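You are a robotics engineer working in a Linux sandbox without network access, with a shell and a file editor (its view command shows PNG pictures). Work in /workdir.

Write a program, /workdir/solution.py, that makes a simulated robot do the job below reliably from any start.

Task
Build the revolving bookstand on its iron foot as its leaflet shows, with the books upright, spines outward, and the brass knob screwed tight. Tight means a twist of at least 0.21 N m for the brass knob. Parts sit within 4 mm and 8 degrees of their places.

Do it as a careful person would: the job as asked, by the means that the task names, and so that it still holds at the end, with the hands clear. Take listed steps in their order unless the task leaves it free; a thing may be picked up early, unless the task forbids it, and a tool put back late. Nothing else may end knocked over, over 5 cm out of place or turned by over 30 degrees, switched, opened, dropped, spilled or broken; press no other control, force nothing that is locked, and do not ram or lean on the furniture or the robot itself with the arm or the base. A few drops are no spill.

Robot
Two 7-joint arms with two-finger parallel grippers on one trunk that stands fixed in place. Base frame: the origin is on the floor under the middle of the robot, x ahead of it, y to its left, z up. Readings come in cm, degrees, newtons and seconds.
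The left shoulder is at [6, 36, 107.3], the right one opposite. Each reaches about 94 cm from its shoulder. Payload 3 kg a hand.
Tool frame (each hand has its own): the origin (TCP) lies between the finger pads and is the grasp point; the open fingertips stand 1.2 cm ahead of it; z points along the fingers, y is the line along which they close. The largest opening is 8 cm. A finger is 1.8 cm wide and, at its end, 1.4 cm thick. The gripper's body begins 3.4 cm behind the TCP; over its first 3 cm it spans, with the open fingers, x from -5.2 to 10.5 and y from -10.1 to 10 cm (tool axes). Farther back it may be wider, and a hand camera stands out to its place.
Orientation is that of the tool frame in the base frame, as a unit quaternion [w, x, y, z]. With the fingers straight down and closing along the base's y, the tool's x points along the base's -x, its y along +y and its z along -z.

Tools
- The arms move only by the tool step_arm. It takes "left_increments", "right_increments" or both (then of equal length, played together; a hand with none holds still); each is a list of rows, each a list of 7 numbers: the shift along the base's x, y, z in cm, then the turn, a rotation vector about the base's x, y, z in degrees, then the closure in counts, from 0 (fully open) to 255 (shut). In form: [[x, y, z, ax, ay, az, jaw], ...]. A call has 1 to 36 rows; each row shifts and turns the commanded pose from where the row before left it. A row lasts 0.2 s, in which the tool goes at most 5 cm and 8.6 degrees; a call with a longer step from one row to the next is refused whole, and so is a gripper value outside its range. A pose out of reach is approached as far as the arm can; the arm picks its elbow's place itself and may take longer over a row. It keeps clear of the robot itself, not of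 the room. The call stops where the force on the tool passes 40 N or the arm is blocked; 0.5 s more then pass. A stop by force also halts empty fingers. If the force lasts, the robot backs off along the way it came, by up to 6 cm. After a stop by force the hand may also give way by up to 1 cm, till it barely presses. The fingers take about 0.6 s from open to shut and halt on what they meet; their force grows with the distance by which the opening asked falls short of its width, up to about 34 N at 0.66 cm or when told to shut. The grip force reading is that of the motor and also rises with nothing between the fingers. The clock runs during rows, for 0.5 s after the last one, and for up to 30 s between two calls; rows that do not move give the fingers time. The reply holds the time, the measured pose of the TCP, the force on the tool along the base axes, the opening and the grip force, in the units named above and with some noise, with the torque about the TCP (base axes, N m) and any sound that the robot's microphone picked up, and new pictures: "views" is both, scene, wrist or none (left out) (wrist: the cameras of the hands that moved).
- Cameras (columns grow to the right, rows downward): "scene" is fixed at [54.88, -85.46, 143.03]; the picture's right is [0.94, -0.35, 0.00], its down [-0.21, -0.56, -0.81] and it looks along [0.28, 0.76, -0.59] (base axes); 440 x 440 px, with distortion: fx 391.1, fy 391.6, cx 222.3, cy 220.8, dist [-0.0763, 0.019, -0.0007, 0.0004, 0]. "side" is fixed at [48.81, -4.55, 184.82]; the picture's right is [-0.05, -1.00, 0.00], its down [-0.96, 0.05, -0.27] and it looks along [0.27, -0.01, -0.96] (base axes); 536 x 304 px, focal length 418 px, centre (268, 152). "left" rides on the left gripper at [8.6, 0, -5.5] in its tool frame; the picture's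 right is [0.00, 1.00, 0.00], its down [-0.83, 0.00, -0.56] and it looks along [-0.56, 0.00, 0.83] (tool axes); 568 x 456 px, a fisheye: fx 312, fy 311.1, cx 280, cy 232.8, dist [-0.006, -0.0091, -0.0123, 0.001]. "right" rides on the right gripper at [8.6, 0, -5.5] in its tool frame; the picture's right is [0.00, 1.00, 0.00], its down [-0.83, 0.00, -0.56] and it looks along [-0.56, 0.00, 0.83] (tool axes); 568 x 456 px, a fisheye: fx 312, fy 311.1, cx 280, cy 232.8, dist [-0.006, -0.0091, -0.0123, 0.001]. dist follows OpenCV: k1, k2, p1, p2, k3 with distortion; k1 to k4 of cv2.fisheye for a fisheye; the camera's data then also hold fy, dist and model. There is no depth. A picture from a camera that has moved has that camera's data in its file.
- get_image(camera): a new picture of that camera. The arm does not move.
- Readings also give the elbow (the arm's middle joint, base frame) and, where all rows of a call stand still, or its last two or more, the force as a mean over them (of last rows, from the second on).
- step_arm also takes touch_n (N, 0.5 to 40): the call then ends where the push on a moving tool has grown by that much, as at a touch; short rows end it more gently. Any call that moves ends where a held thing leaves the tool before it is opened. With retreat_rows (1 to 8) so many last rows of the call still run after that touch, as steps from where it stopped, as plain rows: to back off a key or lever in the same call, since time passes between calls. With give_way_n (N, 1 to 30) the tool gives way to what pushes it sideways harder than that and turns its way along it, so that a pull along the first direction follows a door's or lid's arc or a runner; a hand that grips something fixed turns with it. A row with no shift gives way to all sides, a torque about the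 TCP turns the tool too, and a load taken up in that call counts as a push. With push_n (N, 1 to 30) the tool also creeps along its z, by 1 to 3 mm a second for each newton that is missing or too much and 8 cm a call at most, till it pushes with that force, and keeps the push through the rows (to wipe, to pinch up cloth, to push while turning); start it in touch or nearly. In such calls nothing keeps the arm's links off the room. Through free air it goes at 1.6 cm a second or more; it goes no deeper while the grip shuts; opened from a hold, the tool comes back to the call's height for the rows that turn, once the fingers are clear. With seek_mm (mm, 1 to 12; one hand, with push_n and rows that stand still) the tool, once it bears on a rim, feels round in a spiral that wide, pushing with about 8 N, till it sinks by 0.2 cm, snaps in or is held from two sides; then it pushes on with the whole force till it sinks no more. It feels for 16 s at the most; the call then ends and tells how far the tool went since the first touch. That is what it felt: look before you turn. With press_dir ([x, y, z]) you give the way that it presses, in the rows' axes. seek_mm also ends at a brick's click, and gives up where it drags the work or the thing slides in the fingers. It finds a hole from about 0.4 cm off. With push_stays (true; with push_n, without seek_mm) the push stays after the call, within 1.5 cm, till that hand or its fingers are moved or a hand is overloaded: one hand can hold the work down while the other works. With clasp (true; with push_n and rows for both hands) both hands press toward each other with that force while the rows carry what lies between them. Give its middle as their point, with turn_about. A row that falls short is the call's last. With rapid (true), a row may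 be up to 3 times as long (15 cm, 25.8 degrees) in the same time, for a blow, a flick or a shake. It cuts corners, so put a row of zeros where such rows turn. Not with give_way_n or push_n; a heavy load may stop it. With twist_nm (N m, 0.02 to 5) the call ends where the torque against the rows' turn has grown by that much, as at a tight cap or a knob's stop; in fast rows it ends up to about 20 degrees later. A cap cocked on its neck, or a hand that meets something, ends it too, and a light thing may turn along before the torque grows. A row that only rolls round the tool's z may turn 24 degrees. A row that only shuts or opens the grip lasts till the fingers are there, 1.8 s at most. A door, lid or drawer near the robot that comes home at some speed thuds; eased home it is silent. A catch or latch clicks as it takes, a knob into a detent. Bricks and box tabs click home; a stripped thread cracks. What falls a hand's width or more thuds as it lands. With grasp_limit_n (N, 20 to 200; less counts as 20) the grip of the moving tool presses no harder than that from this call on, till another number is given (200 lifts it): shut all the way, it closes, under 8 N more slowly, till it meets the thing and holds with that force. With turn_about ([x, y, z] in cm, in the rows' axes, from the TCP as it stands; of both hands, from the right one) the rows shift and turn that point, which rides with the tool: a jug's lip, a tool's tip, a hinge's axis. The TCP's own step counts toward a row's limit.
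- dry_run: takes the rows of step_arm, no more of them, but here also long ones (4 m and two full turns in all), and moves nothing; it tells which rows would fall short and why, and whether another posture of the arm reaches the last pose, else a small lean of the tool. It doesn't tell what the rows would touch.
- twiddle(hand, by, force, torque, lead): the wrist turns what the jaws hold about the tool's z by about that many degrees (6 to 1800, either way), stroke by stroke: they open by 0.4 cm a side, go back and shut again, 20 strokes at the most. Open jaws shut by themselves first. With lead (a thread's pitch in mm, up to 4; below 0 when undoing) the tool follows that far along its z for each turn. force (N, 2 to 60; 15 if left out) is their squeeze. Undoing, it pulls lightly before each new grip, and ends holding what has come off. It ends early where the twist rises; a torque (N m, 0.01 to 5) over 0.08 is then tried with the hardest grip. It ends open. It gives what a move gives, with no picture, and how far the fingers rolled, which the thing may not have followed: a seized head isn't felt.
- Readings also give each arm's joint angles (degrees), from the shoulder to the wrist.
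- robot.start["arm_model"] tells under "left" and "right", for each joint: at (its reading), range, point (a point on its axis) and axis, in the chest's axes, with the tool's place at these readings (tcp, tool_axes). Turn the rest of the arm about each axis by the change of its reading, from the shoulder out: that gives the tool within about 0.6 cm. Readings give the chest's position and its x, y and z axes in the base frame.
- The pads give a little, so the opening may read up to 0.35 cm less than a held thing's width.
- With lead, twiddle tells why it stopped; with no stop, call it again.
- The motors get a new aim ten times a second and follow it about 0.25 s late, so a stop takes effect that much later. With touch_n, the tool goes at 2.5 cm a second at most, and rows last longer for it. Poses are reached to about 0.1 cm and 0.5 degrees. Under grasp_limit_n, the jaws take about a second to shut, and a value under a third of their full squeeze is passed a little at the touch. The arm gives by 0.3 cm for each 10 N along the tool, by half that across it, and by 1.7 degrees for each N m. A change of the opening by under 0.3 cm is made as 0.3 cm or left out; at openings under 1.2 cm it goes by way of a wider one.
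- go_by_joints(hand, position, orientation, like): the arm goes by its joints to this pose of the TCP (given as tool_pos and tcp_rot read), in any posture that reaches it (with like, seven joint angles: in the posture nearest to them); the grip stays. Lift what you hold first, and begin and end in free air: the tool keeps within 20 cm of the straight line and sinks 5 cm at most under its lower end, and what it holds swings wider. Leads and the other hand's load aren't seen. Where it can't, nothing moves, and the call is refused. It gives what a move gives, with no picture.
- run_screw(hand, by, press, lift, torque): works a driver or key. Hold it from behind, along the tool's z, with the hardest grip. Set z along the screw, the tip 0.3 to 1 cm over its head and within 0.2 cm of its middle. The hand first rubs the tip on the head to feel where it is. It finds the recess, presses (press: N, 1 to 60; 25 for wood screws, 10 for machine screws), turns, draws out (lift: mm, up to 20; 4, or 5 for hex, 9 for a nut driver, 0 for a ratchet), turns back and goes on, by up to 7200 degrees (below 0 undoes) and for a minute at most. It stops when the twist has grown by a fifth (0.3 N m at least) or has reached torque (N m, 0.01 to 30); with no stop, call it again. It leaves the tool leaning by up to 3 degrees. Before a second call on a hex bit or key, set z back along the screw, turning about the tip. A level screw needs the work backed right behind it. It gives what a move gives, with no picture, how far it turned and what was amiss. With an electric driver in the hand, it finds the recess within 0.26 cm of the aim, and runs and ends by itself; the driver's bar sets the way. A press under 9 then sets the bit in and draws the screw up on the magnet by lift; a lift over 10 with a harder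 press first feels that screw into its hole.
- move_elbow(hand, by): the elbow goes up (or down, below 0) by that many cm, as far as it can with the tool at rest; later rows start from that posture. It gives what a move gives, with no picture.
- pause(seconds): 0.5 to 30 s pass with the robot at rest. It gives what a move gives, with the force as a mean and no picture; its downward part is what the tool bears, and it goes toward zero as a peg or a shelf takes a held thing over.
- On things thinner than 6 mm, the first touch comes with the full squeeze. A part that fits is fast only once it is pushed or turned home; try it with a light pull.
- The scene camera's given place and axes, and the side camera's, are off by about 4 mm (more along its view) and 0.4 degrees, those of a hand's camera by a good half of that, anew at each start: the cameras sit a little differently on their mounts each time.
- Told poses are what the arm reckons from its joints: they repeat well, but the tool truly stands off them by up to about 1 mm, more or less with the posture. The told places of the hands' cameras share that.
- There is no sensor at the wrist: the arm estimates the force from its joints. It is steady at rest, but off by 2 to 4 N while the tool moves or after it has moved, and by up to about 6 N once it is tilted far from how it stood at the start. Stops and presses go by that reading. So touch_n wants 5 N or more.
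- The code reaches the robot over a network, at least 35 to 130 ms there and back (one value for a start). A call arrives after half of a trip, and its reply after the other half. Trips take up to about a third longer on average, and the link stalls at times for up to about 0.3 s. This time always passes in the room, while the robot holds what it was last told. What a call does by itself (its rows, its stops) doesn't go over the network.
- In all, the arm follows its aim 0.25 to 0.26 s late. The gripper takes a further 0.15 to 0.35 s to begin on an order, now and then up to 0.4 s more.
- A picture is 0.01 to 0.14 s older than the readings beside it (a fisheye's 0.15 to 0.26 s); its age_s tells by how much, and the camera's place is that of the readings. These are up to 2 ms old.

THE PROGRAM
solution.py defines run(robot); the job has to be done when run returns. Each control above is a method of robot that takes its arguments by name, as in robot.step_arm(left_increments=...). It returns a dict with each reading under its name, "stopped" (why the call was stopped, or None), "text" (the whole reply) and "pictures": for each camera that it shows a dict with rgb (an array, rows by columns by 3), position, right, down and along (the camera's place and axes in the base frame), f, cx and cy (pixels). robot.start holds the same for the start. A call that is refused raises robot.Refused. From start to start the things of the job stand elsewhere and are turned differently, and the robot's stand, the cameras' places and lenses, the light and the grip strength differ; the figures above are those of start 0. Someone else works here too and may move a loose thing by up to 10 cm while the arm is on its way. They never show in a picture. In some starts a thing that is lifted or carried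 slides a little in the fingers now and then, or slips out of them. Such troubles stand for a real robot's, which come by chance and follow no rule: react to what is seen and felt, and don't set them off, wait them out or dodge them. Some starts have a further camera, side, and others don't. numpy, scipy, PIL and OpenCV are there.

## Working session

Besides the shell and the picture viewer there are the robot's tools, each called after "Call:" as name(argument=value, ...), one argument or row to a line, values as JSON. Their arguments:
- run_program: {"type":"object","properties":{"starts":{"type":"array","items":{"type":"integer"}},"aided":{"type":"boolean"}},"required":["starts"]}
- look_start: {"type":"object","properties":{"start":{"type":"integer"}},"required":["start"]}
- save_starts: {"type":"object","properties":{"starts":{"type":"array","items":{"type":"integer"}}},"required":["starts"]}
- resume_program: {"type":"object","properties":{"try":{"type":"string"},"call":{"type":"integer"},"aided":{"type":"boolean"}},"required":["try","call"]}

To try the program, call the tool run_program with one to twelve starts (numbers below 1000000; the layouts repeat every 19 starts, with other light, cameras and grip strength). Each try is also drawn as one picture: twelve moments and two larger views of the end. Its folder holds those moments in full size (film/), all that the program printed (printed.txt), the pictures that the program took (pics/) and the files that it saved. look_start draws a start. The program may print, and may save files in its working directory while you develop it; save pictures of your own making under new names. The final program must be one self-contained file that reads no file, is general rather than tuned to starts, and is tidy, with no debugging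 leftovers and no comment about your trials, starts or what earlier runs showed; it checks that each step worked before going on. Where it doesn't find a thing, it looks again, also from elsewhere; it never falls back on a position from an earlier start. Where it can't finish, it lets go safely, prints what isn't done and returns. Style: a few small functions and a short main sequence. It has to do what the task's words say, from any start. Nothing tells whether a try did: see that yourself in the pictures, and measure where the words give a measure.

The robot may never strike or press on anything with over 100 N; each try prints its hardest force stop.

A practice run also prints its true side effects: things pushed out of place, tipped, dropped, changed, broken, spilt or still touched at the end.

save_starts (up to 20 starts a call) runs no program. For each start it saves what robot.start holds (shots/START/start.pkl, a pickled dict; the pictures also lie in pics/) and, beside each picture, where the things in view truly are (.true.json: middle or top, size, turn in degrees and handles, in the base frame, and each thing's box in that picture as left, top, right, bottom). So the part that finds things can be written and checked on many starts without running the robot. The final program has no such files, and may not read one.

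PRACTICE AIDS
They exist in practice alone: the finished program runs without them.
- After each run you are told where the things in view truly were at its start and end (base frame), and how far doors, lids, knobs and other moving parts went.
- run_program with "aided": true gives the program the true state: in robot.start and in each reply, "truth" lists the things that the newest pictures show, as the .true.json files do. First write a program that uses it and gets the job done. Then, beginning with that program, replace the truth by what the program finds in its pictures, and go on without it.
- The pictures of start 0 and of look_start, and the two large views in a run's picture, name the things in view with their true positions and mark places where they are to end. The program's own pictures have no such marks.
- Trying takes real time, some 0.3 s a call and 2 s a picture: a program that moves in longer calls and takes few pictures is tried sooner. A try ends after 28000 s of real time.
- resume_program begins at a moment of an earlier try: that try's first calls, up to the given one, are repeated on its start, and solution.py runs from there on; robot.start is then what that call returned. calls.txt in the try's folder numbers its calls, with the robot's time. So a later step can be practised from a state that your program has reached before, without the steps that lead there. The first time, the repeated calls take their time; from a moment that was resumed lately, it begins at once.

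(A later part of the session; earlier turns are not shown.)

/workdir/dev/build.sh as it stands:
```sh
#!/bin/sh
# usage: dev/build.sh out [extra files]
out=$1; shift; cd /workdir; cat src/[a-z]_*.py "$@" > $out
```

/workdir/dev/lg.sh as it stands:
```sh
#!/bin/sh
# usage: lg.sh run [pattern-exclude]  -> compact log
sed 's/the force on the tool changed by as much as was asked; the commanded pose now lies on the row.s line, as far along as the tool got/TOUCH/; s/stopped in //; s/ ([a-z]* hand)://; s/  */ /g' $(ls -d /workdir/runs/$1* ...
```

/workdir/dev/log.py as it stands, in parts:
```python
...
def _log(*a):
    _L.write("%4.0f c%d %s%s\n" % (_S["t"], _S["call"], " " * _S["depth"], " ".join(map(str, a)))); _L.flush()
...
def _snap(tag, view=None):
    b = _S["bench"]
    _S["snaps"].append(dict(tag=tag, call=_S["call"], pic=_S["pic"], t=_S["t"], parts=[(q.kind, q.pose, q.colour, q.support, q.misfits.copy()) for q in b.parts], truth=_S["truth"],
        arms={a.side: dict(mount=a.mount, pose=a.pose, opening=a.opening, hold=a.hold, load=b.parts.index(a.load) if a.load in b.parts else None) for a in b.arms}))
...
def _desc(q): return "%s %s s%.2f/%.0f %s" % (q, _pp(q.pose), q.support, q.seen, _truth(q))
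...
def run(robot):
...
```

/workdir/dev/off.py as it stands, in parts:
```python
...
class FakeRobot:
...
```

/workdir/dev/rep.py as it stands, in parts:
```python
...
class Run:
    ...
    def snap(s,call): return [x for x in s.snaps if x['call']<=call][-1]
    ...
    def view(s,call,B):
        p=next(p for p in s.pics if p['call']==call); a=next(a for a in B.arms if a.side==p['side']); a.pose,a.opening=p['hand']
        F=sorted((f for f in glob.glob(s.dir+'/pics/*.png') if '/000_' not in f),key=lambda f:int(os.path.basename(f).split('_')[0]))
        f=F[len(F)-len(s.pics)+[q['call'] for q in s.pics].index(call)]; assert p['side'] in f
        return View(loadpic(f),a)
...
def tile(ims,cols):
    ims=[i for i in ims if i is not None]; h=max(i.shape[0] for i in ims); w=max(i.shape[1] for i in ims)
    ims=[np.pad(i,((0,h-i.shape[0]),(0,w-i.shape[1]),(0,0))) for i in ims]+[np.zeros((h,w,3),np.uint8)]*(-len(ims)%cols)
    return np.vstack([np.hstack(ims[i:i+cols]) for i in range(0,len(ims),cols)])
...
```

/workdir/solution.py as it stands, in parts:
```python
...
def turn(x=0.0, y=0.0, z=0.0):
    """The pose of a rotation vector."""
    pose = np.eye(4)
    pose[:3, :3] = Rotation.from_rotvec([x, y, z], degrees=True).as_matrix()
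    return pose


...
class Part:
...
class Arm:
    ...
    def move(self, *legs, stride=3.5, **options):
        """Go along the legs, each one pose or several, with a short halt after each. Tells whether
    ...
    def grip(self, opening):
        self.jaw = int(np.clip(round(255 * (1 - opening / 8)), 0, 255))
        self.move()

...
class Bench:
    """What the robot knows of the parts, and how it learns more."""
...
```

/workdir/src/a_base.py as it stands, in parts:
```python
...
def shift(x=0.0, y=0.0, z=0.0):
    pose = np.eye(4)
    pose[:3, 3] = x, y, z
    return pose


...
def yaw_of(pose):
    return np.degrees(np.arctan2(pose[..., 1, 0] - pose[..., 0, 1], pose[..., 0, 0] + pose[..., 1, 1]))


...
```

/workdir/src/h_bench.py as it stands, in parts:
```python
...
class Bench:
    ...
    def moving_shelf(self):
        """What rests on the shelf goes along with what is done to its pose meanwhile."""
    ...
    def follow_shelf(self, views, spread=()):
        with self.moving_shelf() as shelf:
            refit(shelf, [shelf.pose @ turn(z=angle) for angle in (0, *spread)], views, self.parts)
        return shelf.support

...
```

```bash
cd /workdir && W=170 sh dev/lg.sh 028 | grep -v -E "look_at_load|steer" | sed -n 28,200p
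```

```text
 161 c88 -> sight shelf [74.25 -4.19 76.89 y-33.7 t0.0] s0.68/98 T[ 0.04 0.01 -0.03] | rel [0.03 0.04 1.36 y179.7 t0.2]
 164 c92 -> height_over 0.11 F[1. 0. 2.]
 167 c95 -> confirm divider [69.97 -2.63 77.29 y-33.3 t0.0] s0.87/29 T[0.07 0.07 0.02]
 167 c95 follow left divider SPIN -15 cost 4.9 [73.54 29.45 75.10 y89.8 t0.0] -> [71.59 -7.99 77.29 y41.2 t0.0]
 167 c95 turn_stand 
 167 c95 pick w1.8
 183 c100 -> confirm shelf [74.17 -4.17 76.89 y-33.9 t0.1] s0.81/160 T[-0.04 0.03 -0.03]
 187 c102 -> pick True o1.79 [74.16 -4.17 88.21 y56.5 t0.3]
 192 c106 follow left divider PLACE cost 0.6 [73.54 29.45 75.10 y89.8 t0.0] -> [71.50 -7.97 77.39 y41.1 t0.2]
 192 c106 pick w0.8
 207 c111 -> confirm divider [73.51 29.49 75.10 y89.8 t0.0] s0.81/29 T[ 0.01 -0.01 0.03]
 211 c113 -> pick True o0.74 [73.45 29.43 84.48 y89.7 t0.3]
 219 c117 insert 
 219 c118 -> sight shelf [74.15 -4.19 76.99 y-48.9 t0.2] s0.61/91 T[0.03 0.02 0.06] | rel [1.21 0.03 1.77 y179.9 t0.2]
 221 c120 -> sight shelf [74.13 -4.21 76.99 y-48.9 t0.2] s0.64/98 T[ 0.02 -0. 0.06] | rel [-0.05 0.04 1.37 y-179.8 t0.2]
 224 c123 -> height_over 0.11 F[ 2.1 -0.8 1.6]
 226 c126 -> confirm divider [71.50 -7.98 77.38 y41.3 t0.2] s0.89/29 T[0.09 0.02 0.11]
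 226 c126 follow left divider ASIDE cost 17.8 [86.38 29.47 75.10 y90.2 t0.0] -> [64.00 18.75 74.90 y-150.0 t0.0]
 226 c126 pick w5.6
 240 c131 -> confirm divider [86.43 29.52 75.10 y90.0 t0.0] s0.86/29 T[0.03 0.02 0.03]
 244 c133 -> pick True o5.60 [86.39 29.47 83.80 y-179.8 t15.2]
 252 c136 set_down 
 257 c142 -> confirm divider [63.93 18.72 74.90 y-150.2 t0.0] s0.73/37 T[ 0.03 -0.08 -0.07]
 257 c142 follow right divider PLACE cost 1.3 [63.93 18.72 74.90 y-150.2 t0.0] -> [77.92 -6.87 77.40 y130.8 t0.2]
 257 c142 pick w0.8
 275 c148 -> confirm divider [63.88 18.74 74.90 y-149.9 t0.0] s0.80/32 T[ 0.08 -0.06 0.03]
 279 c150 -> pick True o0.74 [63.91 18.70 84.29 y-149.9 t0.2]
 288 c154 insert 
 288 c155 -> sight shelf [74.11 -4.25 76.98 y-49.2 t0.2] s0.62/83 T[-0.01 -0.04 0.06] | rel [1.38 0.13 1.77 y-179.6 t1.1]
 290 c157 -> sight shelf [74.11 -4.24 76.98 y-49.1 t0.2] s0.72/86 T[-0.01 -0.02 0.06] | rel [0.09 -0.03 1.43 y-179.5 t0.4]
 295 c163 -> height_over 0.09 F[-0.1 0.9 0.4]
 298 c166 -> confirm divider [77.92 -6.94 77.40 y131.1 t0.2] s0.91/29 T[ 0.11 -0.03 0.13]
 298 c166 follow right post PLACE cost 0.0 [77.86 -42.00 75.40 y89.8 t0.0] -> [64.81 -3.55 77.46 y145.8 t0.2]
 298 c166 pick w1.2
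 308 c170 -> confirm post [77.81 -41.94 75.40 y95.5 t0.0] s0.73/26 T[ 0.01 0.06 -0. ]
 312 c172 -> pick True o1.22 [77.85 -41.95 84.39 y-54.6 t0.4]
 321 c176 insert 
 321 c177 -> sight shelf [74.05 -4.19 76.98 y-49.2 t0.2] s0.69/105 T[-0.06 0.02 0.05] | rel [0.92 -0.80 1.72 y-75.5 t0.3]
 322 c179 -> sight shelf [74.03 -4.18 76.98 y-49.3 t0.2] s0.70/107 T[-0.09 0.03 0.05] | rel [0.15 0.04 1.25 y-75.4 t0.5]
 328 c185 -> height_over 0.15 F[0.5 0.7 0.7]
 330 c188 -> confirm post [64.76 -3.46 77.45 y148.6 t0.2] s0.68/26 T[-0.05 0.05 0.05]
 330 c188 follow right post PLACE cost 0.0 [82.15 -42.01 75.40 y88.2 t0.0] -> [73.36 -13.48 77.49 y-124.2 t0.2]
 330 c188 pick w1.2
 337 c192 -> confirm post [82.06 -41.88 75.40 y93.8 t0.0] s0.71/26 T[-0.04 0.12 -0. ]
 341 c194 -> pick True o1.22 [82.10 -41.85 84.44 y-55.8 t0.1]
 350 c198 insert 
 350 c199 -> sight shelf [74.10 -4.26 76.97 y-49.2 t0.2] s0.66/104 T[-0.02 -0.05 0.05] | rel [0.83 -0.86 1.72 y-74.8 t0.1]
 351 c201 -> sight shelf [74.07 -4.26 76.97 y-49.2 t0.2] s0.65/105 T[-0.04 -0.05 0.05] | rel [0.00 0.01 1.30 y-74.8 t0.1]
 354 c204 -> height_over 0.14 F[0. 0.7 0.2]
 357 c207 -> confirm post [73.46 -13.57 77.48 y-119.7 t0.2] s0.74/26 T[ 0.05 -0.07 0.08]
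 357 c207 follow right post PLACE cost 2.0 [73.55 -42.01 75.40 y90.9 t0.0] -> [83.46 -4.93 77.49 y-34.2 t0.2]
 357 c207 pick w1.2
 366 c211 -> confirm post [73.53 -41.97 75.40 y92.6 t0.0] s0.58/27 T[ 0.03 0.03 -0. ]
 370 c213 -> pick True o1.22 [73.44 -42.01 84.42 y-57.6 t14.7]
 381 c218 insert 
 381 c219 -> sight shelf [74.17 -4.26 76.97 y-49.1 t0.2] s0.74/79 T[ 0.05 -0.05 0.04] | rel [0.88 -0.93 1.71 y-75.0 t0.3]
 382 c221 -> sight shelf [74.18 -4.23 76.97 y-49.2 t0.2] s0.79/84 T[ 0.06 -0.02 0.04] | rel [0.04 -0.05 1.26 y-75.0 t0.3]
 388 c227 -> height_over 0.08 F[ 1.4 0.5 -0.2]
 391 c230 -> confirm post [83.48 -4.92 77.49 y-40.0 t0.2] s0.75/27 T[ 0.06 -0.01 0.09]
 391 c230 follow right post PLACE cost 2.5 [86.44 -41.98 75.40 y93.4 t0.0] -> [74.85 5.08 77.46 y-139.1 t0.2]
 391 c230 pick w1.2
 397 c234 -> confirm post [86.44 -42.04 75.40 y94.2 t0.0] s0.75/27 T[ 0.04 -0.04 0. ]
 401 c236 -> pick True o1.22 [86.53 -42.05 84.34 y154.0 t14.9]
 415 c241 insert 
 415 c242 -> sight shelf [74.14 -4.19 76.97 y-49.2 t0.2] s0.63/54 T[0.02 0.02 0.04] | rel [0.92 -0.87 1.62 y90.0 t0.1]
 416 c244 -> sight shelf [74.14 -4.17 76.97 y-49.1 t0.2] s0.74/67 T[0.02 0.04 0.04] | rel [0.08 0.07 1.30 y89.4 t0.6]
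 419 c247 -> height_over -0.03 F[ 0.7 -0.6 0.9]
 422 c250 -> confirm post [74.79 5.13 77.45 y-146.8 t0.2] s0.79/26 T[-0.02 0.04 0.05]
 422 c250 follow left blue book SPIN 30 cost 4.7 [69.05 25.87 74.90 y-102.5 t0.0] -> [77.17 1.29 78.37 y70.9 t0.2]
 422 c250 turn_stand 
 422 c250 pick w1.8
 430 c254 -> confirm shelf [74.09 -4.21 76.96 y-49.1 t0.2] s0.71/116 T[-0.03 0. 0.04]
 434 c256 -> pick True o1.79 [74.01 -4.15 88.26 y40.9 t0.1]
 437 c257 * r 5 heard: thud [74.01, -4.13, 88.31] F [0.3, -0.4, -1.0] o 1.79
 440 c260 follow left blue book SPIN 15 cost 4.4 [69.05 25.87 74.90 y-102.5 t0.0] -> [75.55 1.92 78.42 y86.1 t0.2]
 440 c260 turn_stand 
 440 c260 pick w1.8
 444 c264 -> confirm shelf [74.04 -4.17 77.01 y-18.9 t0.2] s0.69/116 T[0.01 0.03 0.09]
 449 c266 -> pick True o1.79 [74.01 -4.18 88.46 y71.4 t0.1]
 453 c270 follow left blue book PLACE cost 0.0 [69.05 25.87 74.90 y-102.5 t0.0] -> [75.54 1.91 78.43 y86.0 t0.2]
 453 c270 pick w3.0
 466 c275 -> confirm blue book [69.03 25.93 74.90 y-103.0 t0.0] s0.78/35 T[0.03 0.03 0. ]
 470 c277 -> pick True o3.00 [68.56 23.61 81.91 y77.3 t0.4]
 479 c281 slide_in 
 479 c282 -> sight shelf [74.07 -4.02 77.01 y-3.9 t0.2] s0.61/23 T[0.05 0.06 0.08] | rel [6.56 0.02 0.33 y-0.0 t0.6]
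 487 c288 -> confirm blue book [75.53 1.87 78.42 y86.6 t0.2] s0.73/35 T[ 0.12 -0.14 0.12]
 487 c288 push_home 
 496 c294 -> confirm blue book [75.37 0.02 78.42 y86.2 t0.2] s0.74/17 T[0.06 0.01 0.12]
 496 c294 follow right blue book SPIN 45 cost 5.4 [72.41 -23.71 74.91 y-28.8 t0.0] -> [73.23 3.31 78.42 y131.0 t0.2]
 496 c294 turn_stand 
 496 c294 pick w1.8
 502 c298 -> confirm shelf [74.11 -4.11 77.01 y-4.1 t0.2] s0.56/97 T[0.09 0.07 0.08]
 506 c300 -> pick True o1.79 [74.08 -4.11 88.40 y-94.3 t0.1]
 510 c304 follow right blue book PLACE cost 0.4 [72.41 -23.71 74.91 y-28.8 t0.0] -> [73.33 3.31 78.42 y130.8 t0.2]
 510 c304 pick w3.0
 527 c309 -> confirm blue book [72.45 -23.74 74.91 y-28.3 t0.0] s0.72/35 T[ 0.05 -0.04 0.01]
 531 c311 -> pick True o3.00 [74.61 -24.88 81.91 y151.9 t0.3]
 545 c316 slide_in 
 545 c317 -> sight shelf [74.14 -3.92 77.00 y41.0 t0.2] s0.86/25 T[0.05 0.16 0.07] | rel [6.48 0.01 0.24 y0.2 t0.5]
 555 c326 -> confirm blue book [73.30 3.44 78.42 y131.5 t0.2] s0.74/35 T[ 0.11 -0.07 0.12]
 555 c326 push_home 
 565 c332 -> confirm blue book [74.62 1.91 78.41 y130.4 t0.2] s0.80/16 T[ 0.03 -0. 0.11]
 565 c332 follow right red book SPIN 75 cost 6.0 [60.67 -32.78 74.90 y179.3 t0.0] -> [72.41 1.99 78.41 y116.0 t0.2]
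 565 c332 turn_stand 
 565 c332 pick w1.8
 573 c336 -> confirm shelf [74.08 -4.09 76.99 y41.2 t0.2] s0.71/105 T[-0.01 -0.01 0.07]
 577 c338 -> pick True o1.79 [74.17 -4.08 88.39 y41.2 t0.2]
 583 c342 follow right red book PLACE cost 0.3 [60.67 -32.78 74.90 y179.3 t0.0] -> [72.38 1.82 78.39 y116.2 t0.1]
 583 c342 pick w3.0
 591 c346 -> confirm red book [60.60 -32.77 74.90 y-179.7 t0.0] s0.75/35 T[-0. 0.03 0. ]
 595 c348 -> pick True o3.00 [58.17 -32.81 81.91 y0.0 t0.0]
 604 c352 slide_in 
 604 c353 -> sight shelf [74.10 -4.04 76.99 y116.2 t0.1] s0.68/22 T[-0.01 0.16 0.07] | rel [6.58 -0.02 0.34 y-0.3 t0.2]
 615 c362 -> confirm red book [72.43 1.76 78.39 y116.3 t0.1] s0.68/35 T[ 0.13 -0.14 0.09]
 615 c362 push_home 
 624 c368 -> confirm red book [72.90 0.02 78.39 y108.0 t0.1] s0.62/19 T[-0.31 -0.08 0.09]
 624 c368 follow right red book PLACE cost 0.9 [60.03 12.12 74.90 y-58.7 t0.0] -> [72.39 1.88 78.39 y116.5 t0.1]
 624 c368 pick w3.0
 635 c372 -> confirm red book [59.99 12.09 74.90 y-58.7 t0.0] s0.73/35 T[-0.01 -0.02 -0. ]
 640 c374 -> pick True o3.00 [61.27 10.00 81.93 y121.7 t0.4]
 649 c378 slide_in 
 649 c379 -> sight shelf [74.13 -4.05 76.99 y116.2 t0.1] s0.70/20 T[0.02 0.15 0.06] | rel [6.63 0.04 0.36 y0.8 t0.7]
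 652 c381 * r 10 row 5 TOUCH [69.7, 7.19, 85.69] F [0.2, 1.0, -1.1] o 3.0
 652 c381 !! slide_in the right hand didn't get through (row 5 TOUCH)
 652 c381 STOPPED at trouble
 652 c381 END cpu 39 pics 99
```

View /workdir/runs/028_start19/film.png

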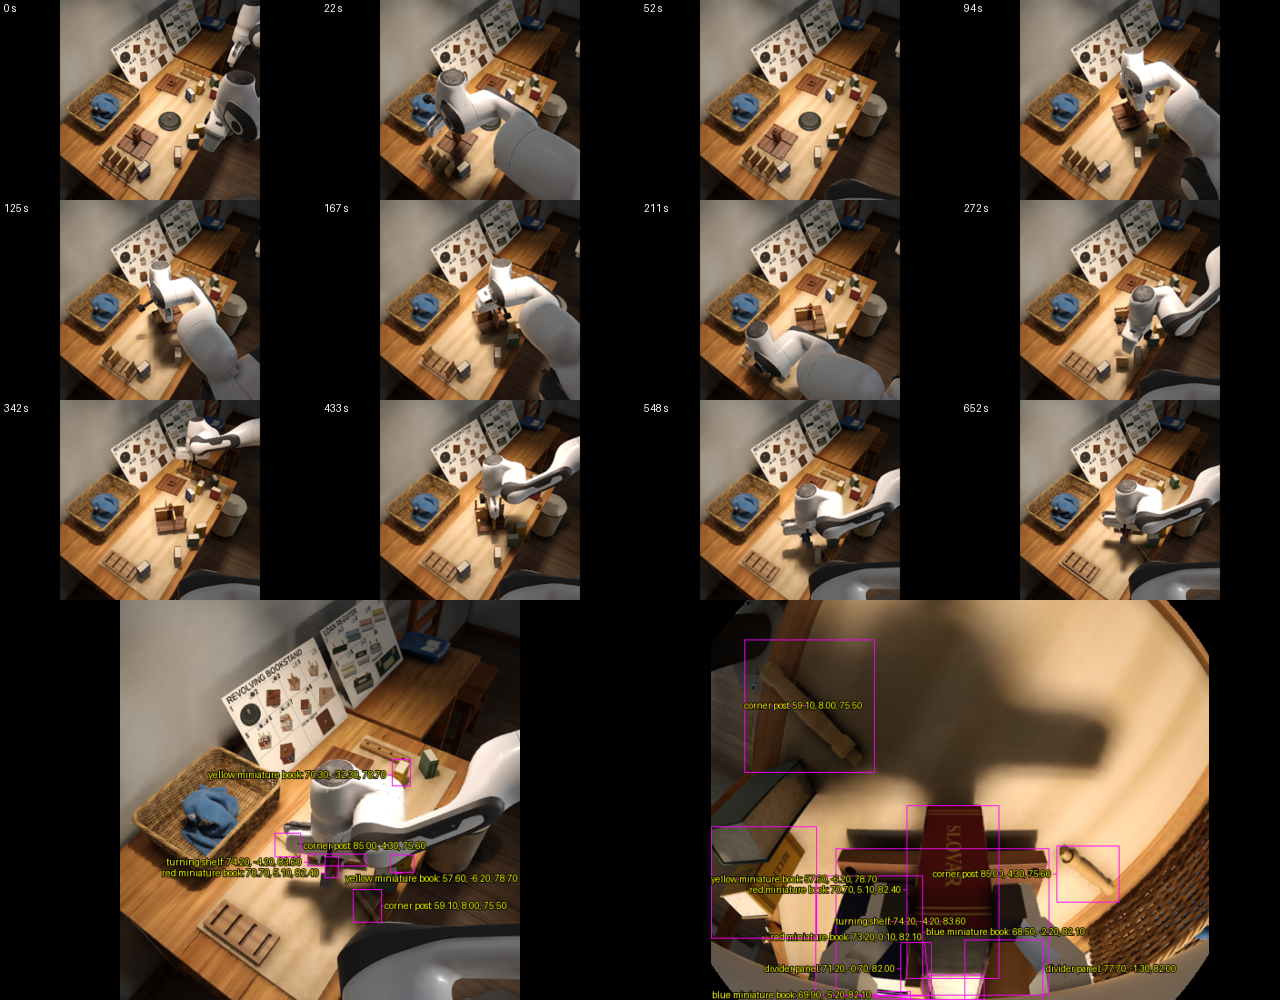

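```bash
cd /workdir/dev && cp -rl ../runs/028_start19 ../keep/ 2>/dev/null; python3 rep.py 028 post 250 254 260 264 270 282; sed -n 250,262p ../runs/028_start19/calls.txt | cut -c1-260; ls ../runs/028_start19/film
```

```text
250 421.8 s get_image
251 423.7 s step_arm
252 428.7 s step_arm
253 430.1 s step_arm
254 430.1 s get_image
255 432.7 s step_arm
256 434.2 s step_arm
257 436.6 s step_arm
258 438.7 s step_arm
259 440.0 s step_arm
260 440.1 s get_image
261 441.5 s step_arm
262 443.3 s step_arm
00_0s.png
01_22s.png
02_52s.png
03_94s.png
04_125s.png
05_167s.png
06_211s.png
07_272s.png
08_342s.png
09_433s.png
10_548s.png
11_652s.png
```

View /workdir/v/a.png

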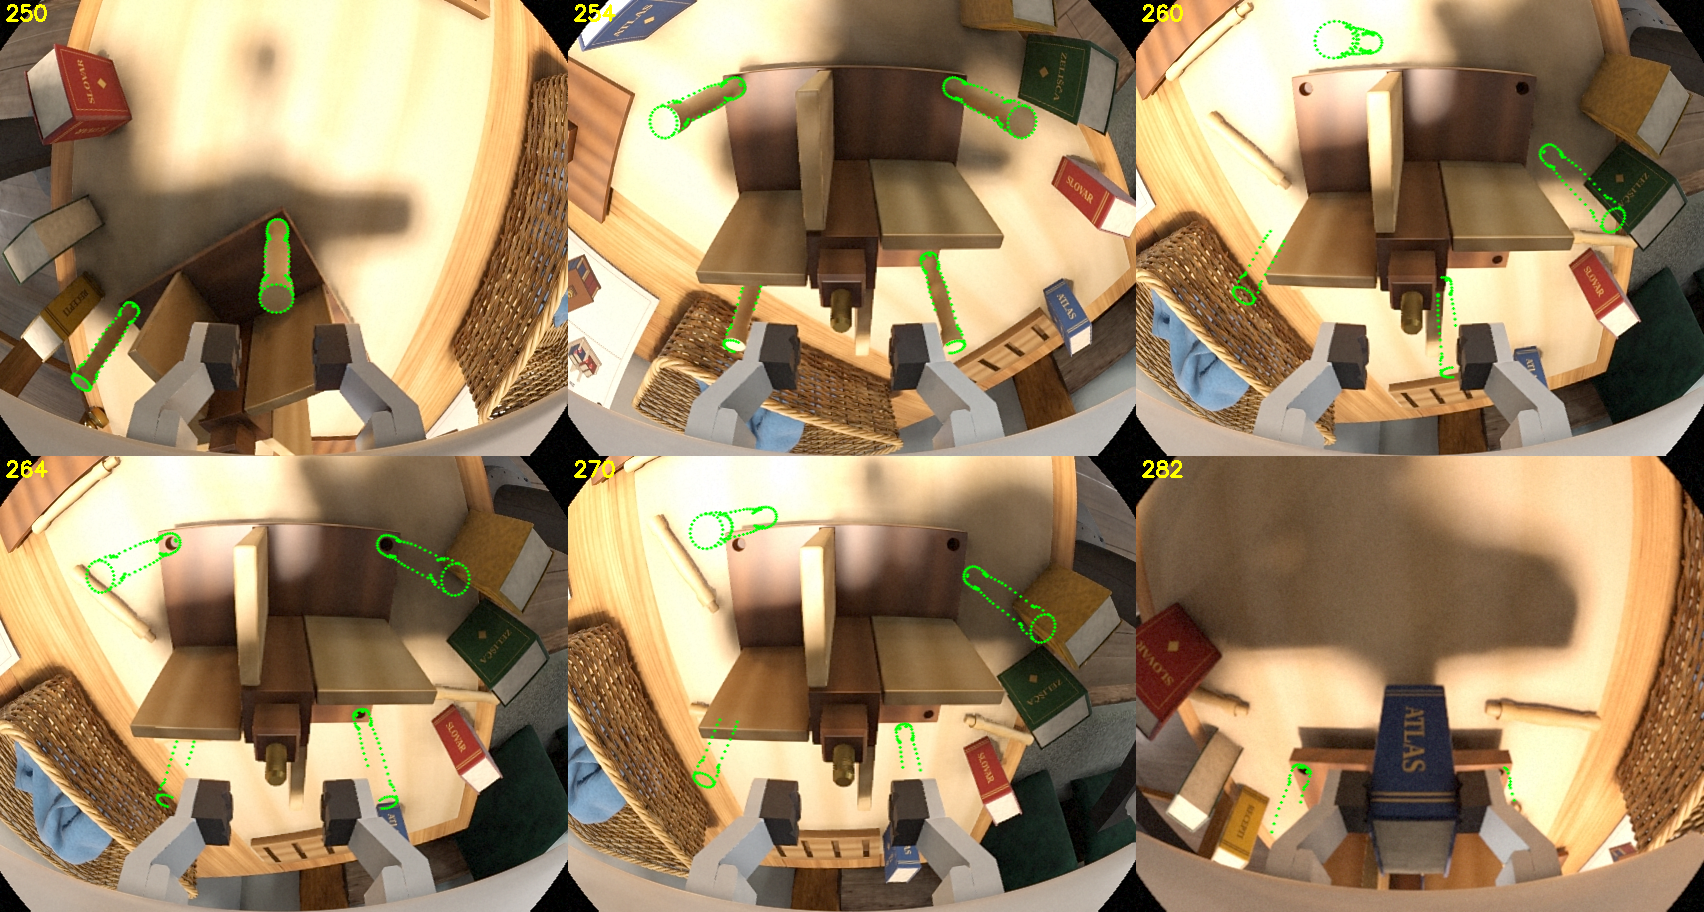

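```bash
cd /workdir/dev && cat > res.py <<'E'
"""python3 res.py RUN call [addon.py] -> builds solution.py that restores the bench state of that moment"""
import sys,base64,subprocess
from rep import *
R=Run(sys.argv[1]); x=R.snap(int(sys.argv[2])); print('state of',x['tag'],x['call'])
st=dict(parts=[(k,p.tolist(),c,float(s),m.tolist()) for k,p,c,s,m in x['parts']],arms={s:dict(mount=d['mount'].tolist(),hold=None if d['hold'] is None else d['hold'].tolist(),load=d['load']) for s,d in x['arms'].items()})
model=json.loads(json.dumps(FakeRobot.start['arm_model'],default=lambda o:o.tolist()))
open('/tmp/_res.py','w').write('''
_ARM_MODEL = %r
_STATE = %r
_init0 = Bench.__init__
def _restore(B, robot):
    _init0(B, robot); B.surveyed = True
    for k, p, c, s, m in _STATE["parts"]:
        q = Part(k, np.array(p)); q.colour, q.support, q.misfits = c, s, np.array(m); B.parts.append(q)
    for a in B.arms:
        d = _STATE["arms"][a.side]; a.mount = np.array(d["mount"]); a.jaw = int(np.clip(round(255 * (1 - a.opening / 8)), 0, 255))
        if d["load"] is not None:
            a.load, a.hold, a.jaw = B.parts[d["load"]], np.array(d["hold"]), 255; a.source = a.load.pose; a.load.pose = a.pose @ a.hold; _S["hold0"] = a.hold
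    if "_fix" in globals(): _fix(B)
Bench.__init__ = _restore
'''%(model,st))
subprocess.run(['/workdir/dev/build.sh','solution.py','dev/log.py','/tmp/_res.py',*['dev/'+a for a in sys.argv[3:]]])
E
cat > x2.py <<'E'

def dev_run(robot):
    B = Bench(robot); L, R = B.arms
    R = min(B.arms, key=lambda a: abs(a.pose[1, 3])); _S["verbose"] = 1
    R.view(); R.grip(0); R.view(); _snap("grip")
    for i in range(2):
        R.move(R.aim @ turn(z=-7.4)); R.view(); _snap("turn")
    R.move(R.aim @ turn(z=-30)); R.view(); _snap("turn")
E
python3 res.py 028 255 x2.py
```

```text
state of confirm 254
```

Call:
resume_program(
  try="028_start19",
  call=255,
  aided=true,
)

```text
start 19: the program ran to its end; ended at 439 s after 9 calls; force stops 0; side effects: case shelf is still touched; picture: runs/029_start19/film.png
truly, at the start (base frame, cm): iron foot middle [74.1, -4.2, 77.4], turned -142.0 degrees; turning shelf middle [81.0, 15.0, 81.6], turned -88.0 degrees; divider panel middle [73.5, 29.5, 79.8], turned -90.0 degrees; divider panel middle [77.8, 29.5, 79.8], turned -90.0 degrees; divider panel middle [82.1, 29.5, 79.8], turned -90.0 degrees; divider panel middle [86.4, 29.5, 79.8], turned -90.0 degrees; corner post middle [73.5, -42.0, 80.1], turned -90.0 degrees; corner post middle [77.8, -42.0, 80.1], turned -90.0 degrees; corner post middle [82.1, -42.0, 80.1], turned -90.0 degrees; corner post middle [86.4, -42.0, 80.1], turned -90.0 degrees; red miniature book middle [60.0, 12.1, 78.7], turned 31.0 degrees; red miniature book middle [60.6, -32.8, 78.7], turned -90.0 degrees; blue miniature book middle [72.4, -23.7, 78.7], turned 62.0 degrees; blue miniature book middle [69.0, 25.9, 78.7], turned -13.0 degrees; yellow miniature book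 middle [57.6, -6.2, 78.7], turned 137.0 degrees; yellow miniature book middle [70.3, -32.3, 78.7], turned -177.0 degrees
truly, at the end (base frame, cm): iron foot middle [74.1, -4.2, 77.4], turned -142.0 degrees; turning shelf middle [74.1, -4.1, 83.7], turned -94.0 degrees; divider panel middle [75.1, -8.7, 82.1], turned -94.0 degrees; divider panel middle [73.3, 0.4, 82.1], turned 86.0 degrees; divider panel middle [69.5, -4.9, 82.1], turned 175.0 degrees; divider panel middle [78.6, -3.4, 82.1], turned -4.0 degrees; corner post middle [85.9, -10.0, 75.6], turned 32.0 degrees; corner post middle [72.4, -10.6, 79.0], turned 161.0 degrees; corner post middle [68.9, -17.9, 75.6], turned -137.0 degrees; corner post middle [74.3, 11.5, 75.6], turned 3.0 degrees; red miniature book middle [60.0, 12.1, 78.7], turned 31.0 degrees; red miniature book middle [60.6, -32.8, 78.7], turned -90.0 degrees; blue miniature book middle [72.4, -23.7, 78.7], turned 62.0 degrees; blue miniature book middle [69.0, 25.9, 78.7], turned -13.0 degrees; yellow miniature book middle [57.6, -6.2, 78.7], turned 137.0 degrees; yellow miniature book middle [70.3, -32.3, 78.7], turned -177.0 degrees
```

```bash
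cd /workdir/dev && sh lg.sh 029; cat > pics.py <<'E'
"""python3 pics.py RUN cols [i..] -> raw pictures"""
from rep import *
d=glob.glob(f'/workdir/runs/{sys.argv[1]}*')[0]; F=sorted(f for f in glob.glob(d+'/pics/*.png') if '/000_' not in f)
F=[F[int(i)] for i in sys.argv[3:]] or F; ims=[]
for f in F:
    im=cv2.imread(f); cv2.putText(im,os.path.basename(f)[:-4],(5,20),0,.7,(0,255,255),2); ims.append(im)
cv2.imwrite('/workdir/v/a.png',tile(ims,int(sys.argv[2])))
E
python3 pics.py 029 3
```

```text
 434 c2 * r 2 [74.02, -4.18, 88.26] F [1.2, -2.1, 0.2] o 1.79
 436 c4 * r 2 heard: thud [74.03, -4.18, 88.26] F [0.5, -0.4, 0.5] o 1.79
 437 c6 * r 2 [74.03, -4.18, 88.28] F [1.1, 0.9, -0.3] o 1.79
 439 c8 * r 5 [74.03, -4.16, 88.32] F [-0.8, -0.6, 0.3] o 1.79
 439 c9 END cpu 0 pics 5
```

View /workdir/v/a.png

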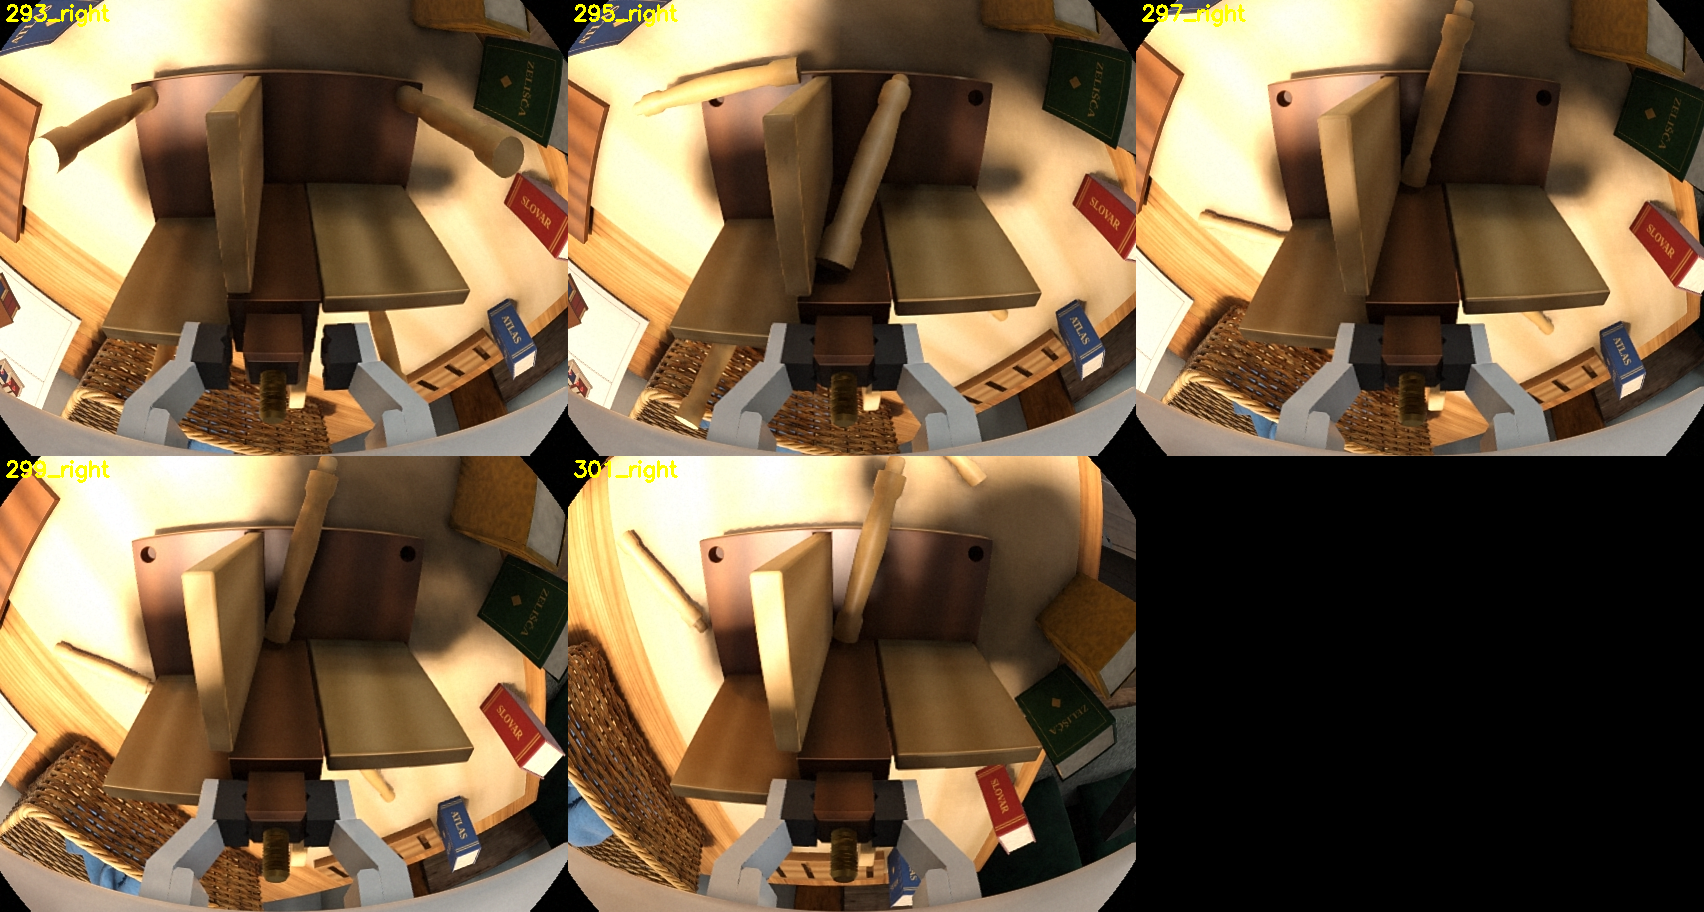

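```bash
cd /workdir/dev; python3 rep.py 028 book,shelf,divider 353 362 368 379 317 332; cat > x2.py <<'E'

def dev_run(robot):
    B = Bench(robot); L, R = B.arms
    R = min(B.arms, key=lambda a: abs(a.pose[1, 3])); _S["verbose"] = 1
    for o, ang in ((2.0, 30), (1.9, -60), (2.1, 45)):
        R.grip(o); _log(R.opening)
        R.move([R.aim @ turn(z=-s * ang) for s in (.5, 1)]); R.grip(3.06); v = R.view()
        with B.moving_shelf() as sh: sh.pose = sh.pose @ turn(z=ang)
        y0 = yaw_of(sh.pose); B.follow_shelf([v], range(-12, 13, 3)); _log("asked", ang, "lag", y0 - yaw_of(sh.pose), _desc(sh)); _snap("t")
        R.move(R.aim @ turn(z=y0 - yaw_of(sh.pose)))
E
python3 res.py 028 255 x2.py
```

```text
state of confirm 254
```

View /workdir/v/a.png

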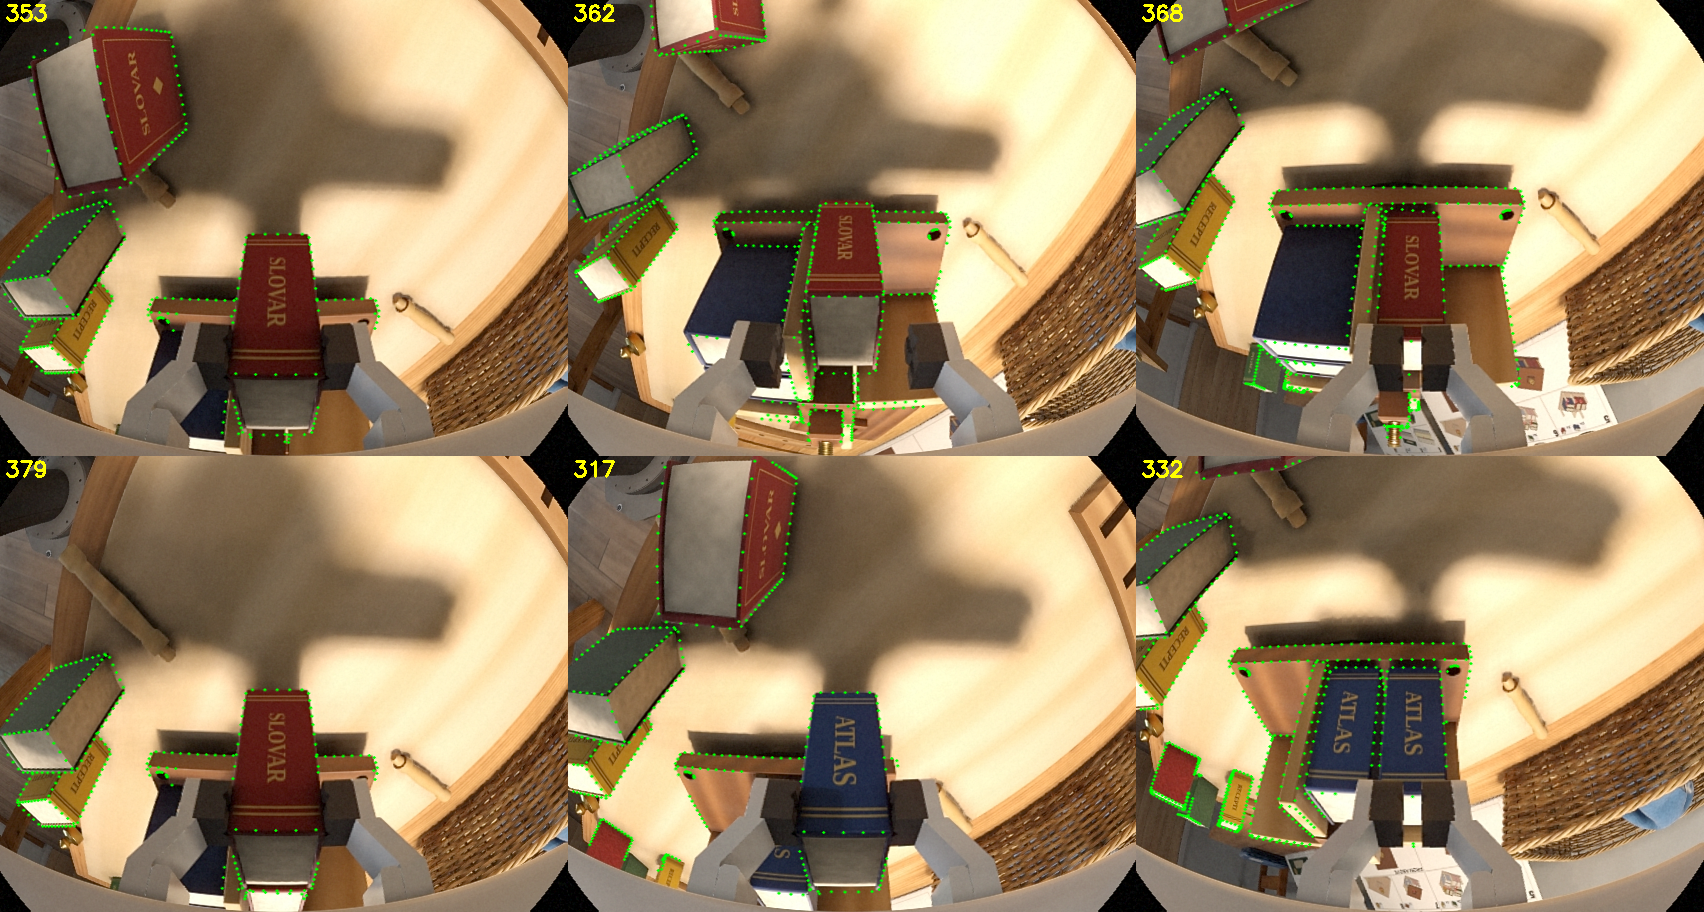

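Call:
resume_program(
  try="028_start19",
  call=255,
  aided=true,
)

```text
start 19: the program ran to its end; ended at 450 s after 15 calls; force stops 0; side effects: none; picture: runs/030_start19/film.png
truly, at the start (base frame, cm): iron foot middle [74.1, -4.2, 77.4], turned -142.0 degrees; turning shelf middle [81.0, 15.0, 81.6], turned -88.0 degrees; divider panel middle [73.5, 29.5, 79.8], turned -90.0 degrees; divider panel middle [77.8, 29.5, 79.8], turned -90.0 degrees; divider panel middle [82.1, 29.5, 79.8], turned -90.0 degrees; divider panel middle [86.4, 29.5, 79.8], turned -90.0 degrees; corner post middle [73.5, -42.0, 80.1], turned -90.0 degrees; corner post middle [77.8, -42.0, 80.1], turned -90.0 degrees; corner post middle [82.1, -42.0, 80.1], turned -90.0 degrees; corner post middle [86.4, -42.0, 80.1], turned -90.0 degrees; red miniature book middle [60.0, 12.1, 78.7], turned 31.0 degrees; red miniature book middle [60.6, -32.8, 78.7], turned -90.0 degrees; blue miniature book middle [72.4, -23.7, 78.7], turned 62.0 degrees; blue miniature book middle [69.0, 25.9, 78.7], turned -13.0 degrees; yellow miniature book middle [57.6, -6.2, 78.7], turned 137.0 degrees; yellow miniature book middle [70.3, -32.3, 78.7], turned -177.0 degrees
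truly, at the end (base frame, cm): iron foot middle [74.1, -4.2, 77.4], turned -142.0 degrees; turning shelf middle [74.1, -4.1, 83.6], turned -132.0 degrees; divider panel middle [71.8, -8.1, 82.0], turned -132.0 degrees; divider panel middle [76.3, -0.1, 82.0], turned 48.0 degrees; divider panel middle [70.0, -1.9, 82.0], turned 137.0 degrees; divider panel middle [78.1, -6.3, 82.0], turned -42.0 degrees; corner post middle [83.6, 8.1, 75.6], turned -140.0 degrees; corner post middle [68.1, -5.2, 78.9], turned -101.0 degrees; corner post middle [91.6, -11.4, 75.3], turned 102.0 degrees; corner post middle [62.0, 1.5, 75.6], turned 155.0 degrees; red miniature book middle [60.0, 12.1, 78.7], turned 31.0 degrees; red miniature book middle [60.6, -32.8, 78.7], turned -90.0 degrees; blue miniature book middle [72.4, -23.7, 78.7], turned 62.0 degrees; blue miniature book middle [69.0, 25.9, 78.7], turned -13.0 degrees; yellow miniature book middle [57.6, -6.2, 78.7], turned 137.0 degrees; yellow miniature book middle [70.3, -32.3, 78.7], turned -177.0 degrees
```

```bash
cd /workdir/dev && sh lg.sh 030; python3 pics.py 030 3
```

```text
 434 c1 * r 2 [74.0, -4.16, 88.31] F [1.0, -0.1, -0.1] o 2.01
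 434 c1 2.01
 436 c2 * r 5 heard: thud [74.04, -4.12, 88.34] F [1.1, -0.2, -0.7] o 1.79
 437 c3 * r 2 [74.04, -4.12, 88.34] F [0.5, -0.3, -0.4] o 3.1
 437 c4 asked 30 lag 0.11056177615549245 shelf [74.01 -4.21 76.96 y-19.2 t0.2] s0.65/106 T[-0.01 -0. 0.04]
 438 c5 * r 2 [74.04, -4.12, 88.34] F [0.5, -0.3, -0.4] o 3.1
 440 c6 * r 2 [73.96, -4.19, 88.33] F [0.6, -0.7, -0.8] o 1.9
 440 c6 1.9
 442 c7 * r 9 [73.98, -4.22, 88.32] F [0.6, -0.2, 0.4] o 1.98
 444 c8 * r 2 [73.93, -4.15, 88.3] F [0.7, 0.4, 0.6] o 3.08
 444 c9 asked -60 lag -6.58694764414696 shelf [74.03 -4.18 76.96 y-72.6 t0.2] s0.68/100 T[0.01 0.02 0.04]
 445 c10 * r 2 [73.94, -4.17, 88.3] F [-0.1, -0.7, -0.3] o 3.08
 446 c11 * r 2 [73.94, -4.16, 88.3] F [-0.1, -0.7, -0.4] o 2.07
 446 c11 2.07
 448 c12 * r 7 [74.03, -4.16, 88.38] F [0.3, 0.2, 0.4] o 2.2
 449 c13 * r 2 [74.03, -4.16, 88.38] F [0.3, 0.2, 0.1] o 3.1
 449 c14 asked 45 lag 14.036211027686736 shelf [74.05 -4.11 76.96 y-41.7 t0.2] s0.53/100 T[-0.07 -0. 0.03]
 450 c15 * r 3 [74.01, -4.15, 88.34] F [0.2, -0.1, 0.2] o 3.1
 450 c15 END cpu 1 pics 3
```

View /workdir/v/a.png

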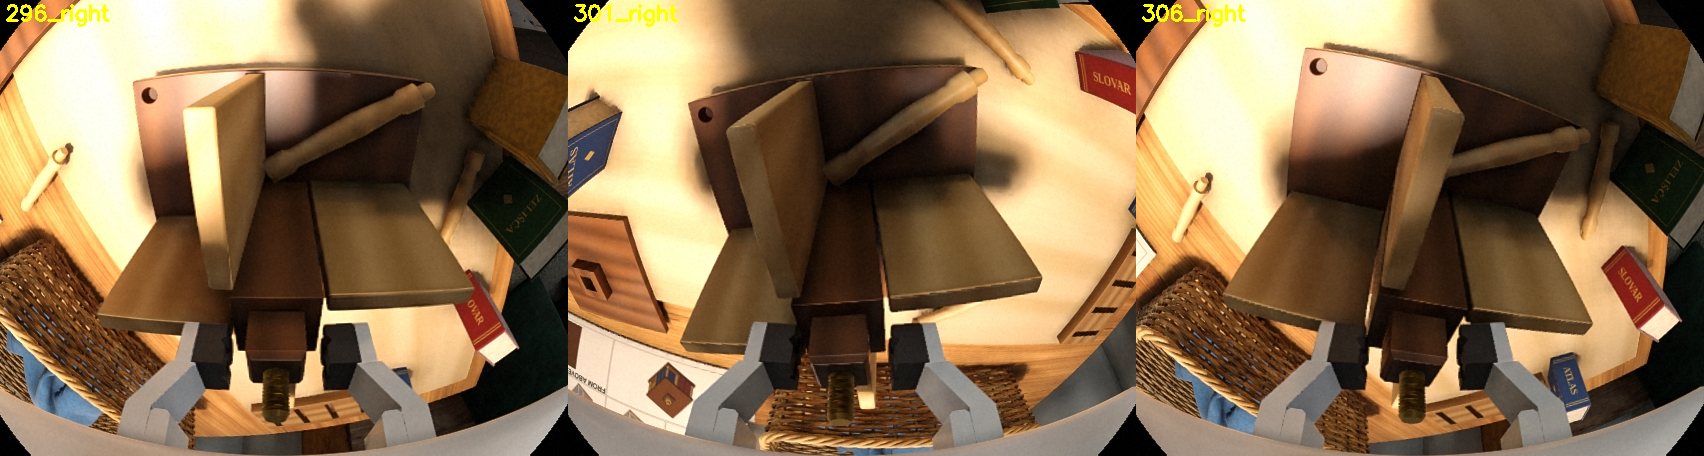

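```bash
cd /workdir/dev && cat > x2.py <<'E'

def dev_run(robot):
    B = Bench(robot); L, R = B.arms
    R = min(B.arms, key=lambda a: abs(a.pose[1, 3])); _S["verbose"] = 1
    R.move(shift(z=90.3 - R.aim[2, 3]) @ R.aim); c = R.aim
    for off, ang in (((0, 0), 60), ((0, .15), -60), ((.15, 0), 60), ((-.15, -.15), -60), ((0, .3), 60), ((.3, -.3), -60)):
        R.grip(2); R.move(c @ shift(*off)); R.grip(0)
        R.move([R.aim @ turn(z=-s * ang) for s in (.5, 1)]); R.grip(2); v = R.view(); c = c @ turn(z=-ang)
        with B.moving_shelf() as sh: sh.pose = sh.pose @ turn(z=ang)
        y0 = yaw_of(sh.pose); B.follow_shelf([v], range(-12, 13, 3)); _log("asked", ang, "lag", y0 - yaw_of(sh.pose), _desc(sh)); _snap("t")
E
python3 res.py 028 255 x2.py
```

```text
state of confirm 254
```

Call:
resume_program(
  try="028_start19",
  call=255,
  aided=true,
)

```text
start 19: the program ran to its end; ended at 477 s after 37 calls; force stops 0; side effects: case post on the floor; picture: runs/031_start19/film.png
truly, at the start (base frame, cm): iron foot middle [74.1, -4.2, 77.4], turned -142.0 degrees; turning shelf middle [81.0, 15.0, 81.6], turned -88.0 degrees; divider panel middle [73.5, 29.5, 79.8], turned -90.0 degrees; divider panel middle [77.8, 29.5, 79.8], turned -90.0 degrees; divider panel middle [82.1, 29.5, 79.8], turned -90.0 degrees; divider panel middle [86.4, 29.5, 79.8], turned -90.0 degrees; corner post middle [73.5, -42.0, 80.1], turned -90.0 degrees; corner post middle [77.8, -42.0, 80.1], turned -90.0 degrees; corner post middle [82.1, -42.0, 80.1], turned -90.0 degrees; corner post middle [86.4, -42.0, 80.1], turned -90.0 degrees; red miniature book middle [60.0, 12.1, 78.7], turned 31.0 degrees; red miniature book middle [60.6, -32.8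, 78.7], turned -90.0 degrees; blue miniature book middle [72.4, -23.7, 78.7], turned 62.0 degrees; blue miniature book middle [69.0, 25.9, 78.7], turned -13.0 degrees; yellow miniature book middle [57.6, -6.2, 78.7], turned 137.0 degrees; yellow miniature book middle [70.3, -32.3, 78.7], turned -177.0 degrees
truly, at the end (base frame, cm): iron foot middle [74.1, -4.2, 77.4], turned -142.0 degrees; turning shelf middle [74.1, -4.2, 83.6], turned -122.0 degrees; divider panel middle [72.6, -8.5, 82.1], turned -122.0 degrees; divider panel middle [75.3, 0.4, 82.1], turned 58.0 degrees; divider panel middle [69.8, -2.7, 82.1], turned 148.0 degrees; divider panel middle [78.5, -5.6, 82.0], turned -32.0 degrees; corner post middle [81.7, 7.6, 75.6], turned 172.0 degrees; corner post middle [34.3, 97.7, 0.7], turned 88.0 degrees; corner post middle [85.9, -9.5, 75.5], turned -69.0 degrees; corner post middle [56.0, -2.3, 75.3], turned 133.0 degrees; red miniature book middle [60.0, 12.1, 78.7], turned 31.0 degrees; red miniature book middle [60.6, -32.8, 78.7], turned -90.0 degrees; blue miniature book middle [72.4, -23.7, 78.7], turned 62.0 degrees; blue miniature book middle [69.0, 25.9, 78.7], turned -13.0 degrees; yellow miniature book middle [57.6, -6.2, 78.7], turned 137.0 degrees; yellow miniature book middle [70.3, -32.3, 78.7], turned -177.0 degrees
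```

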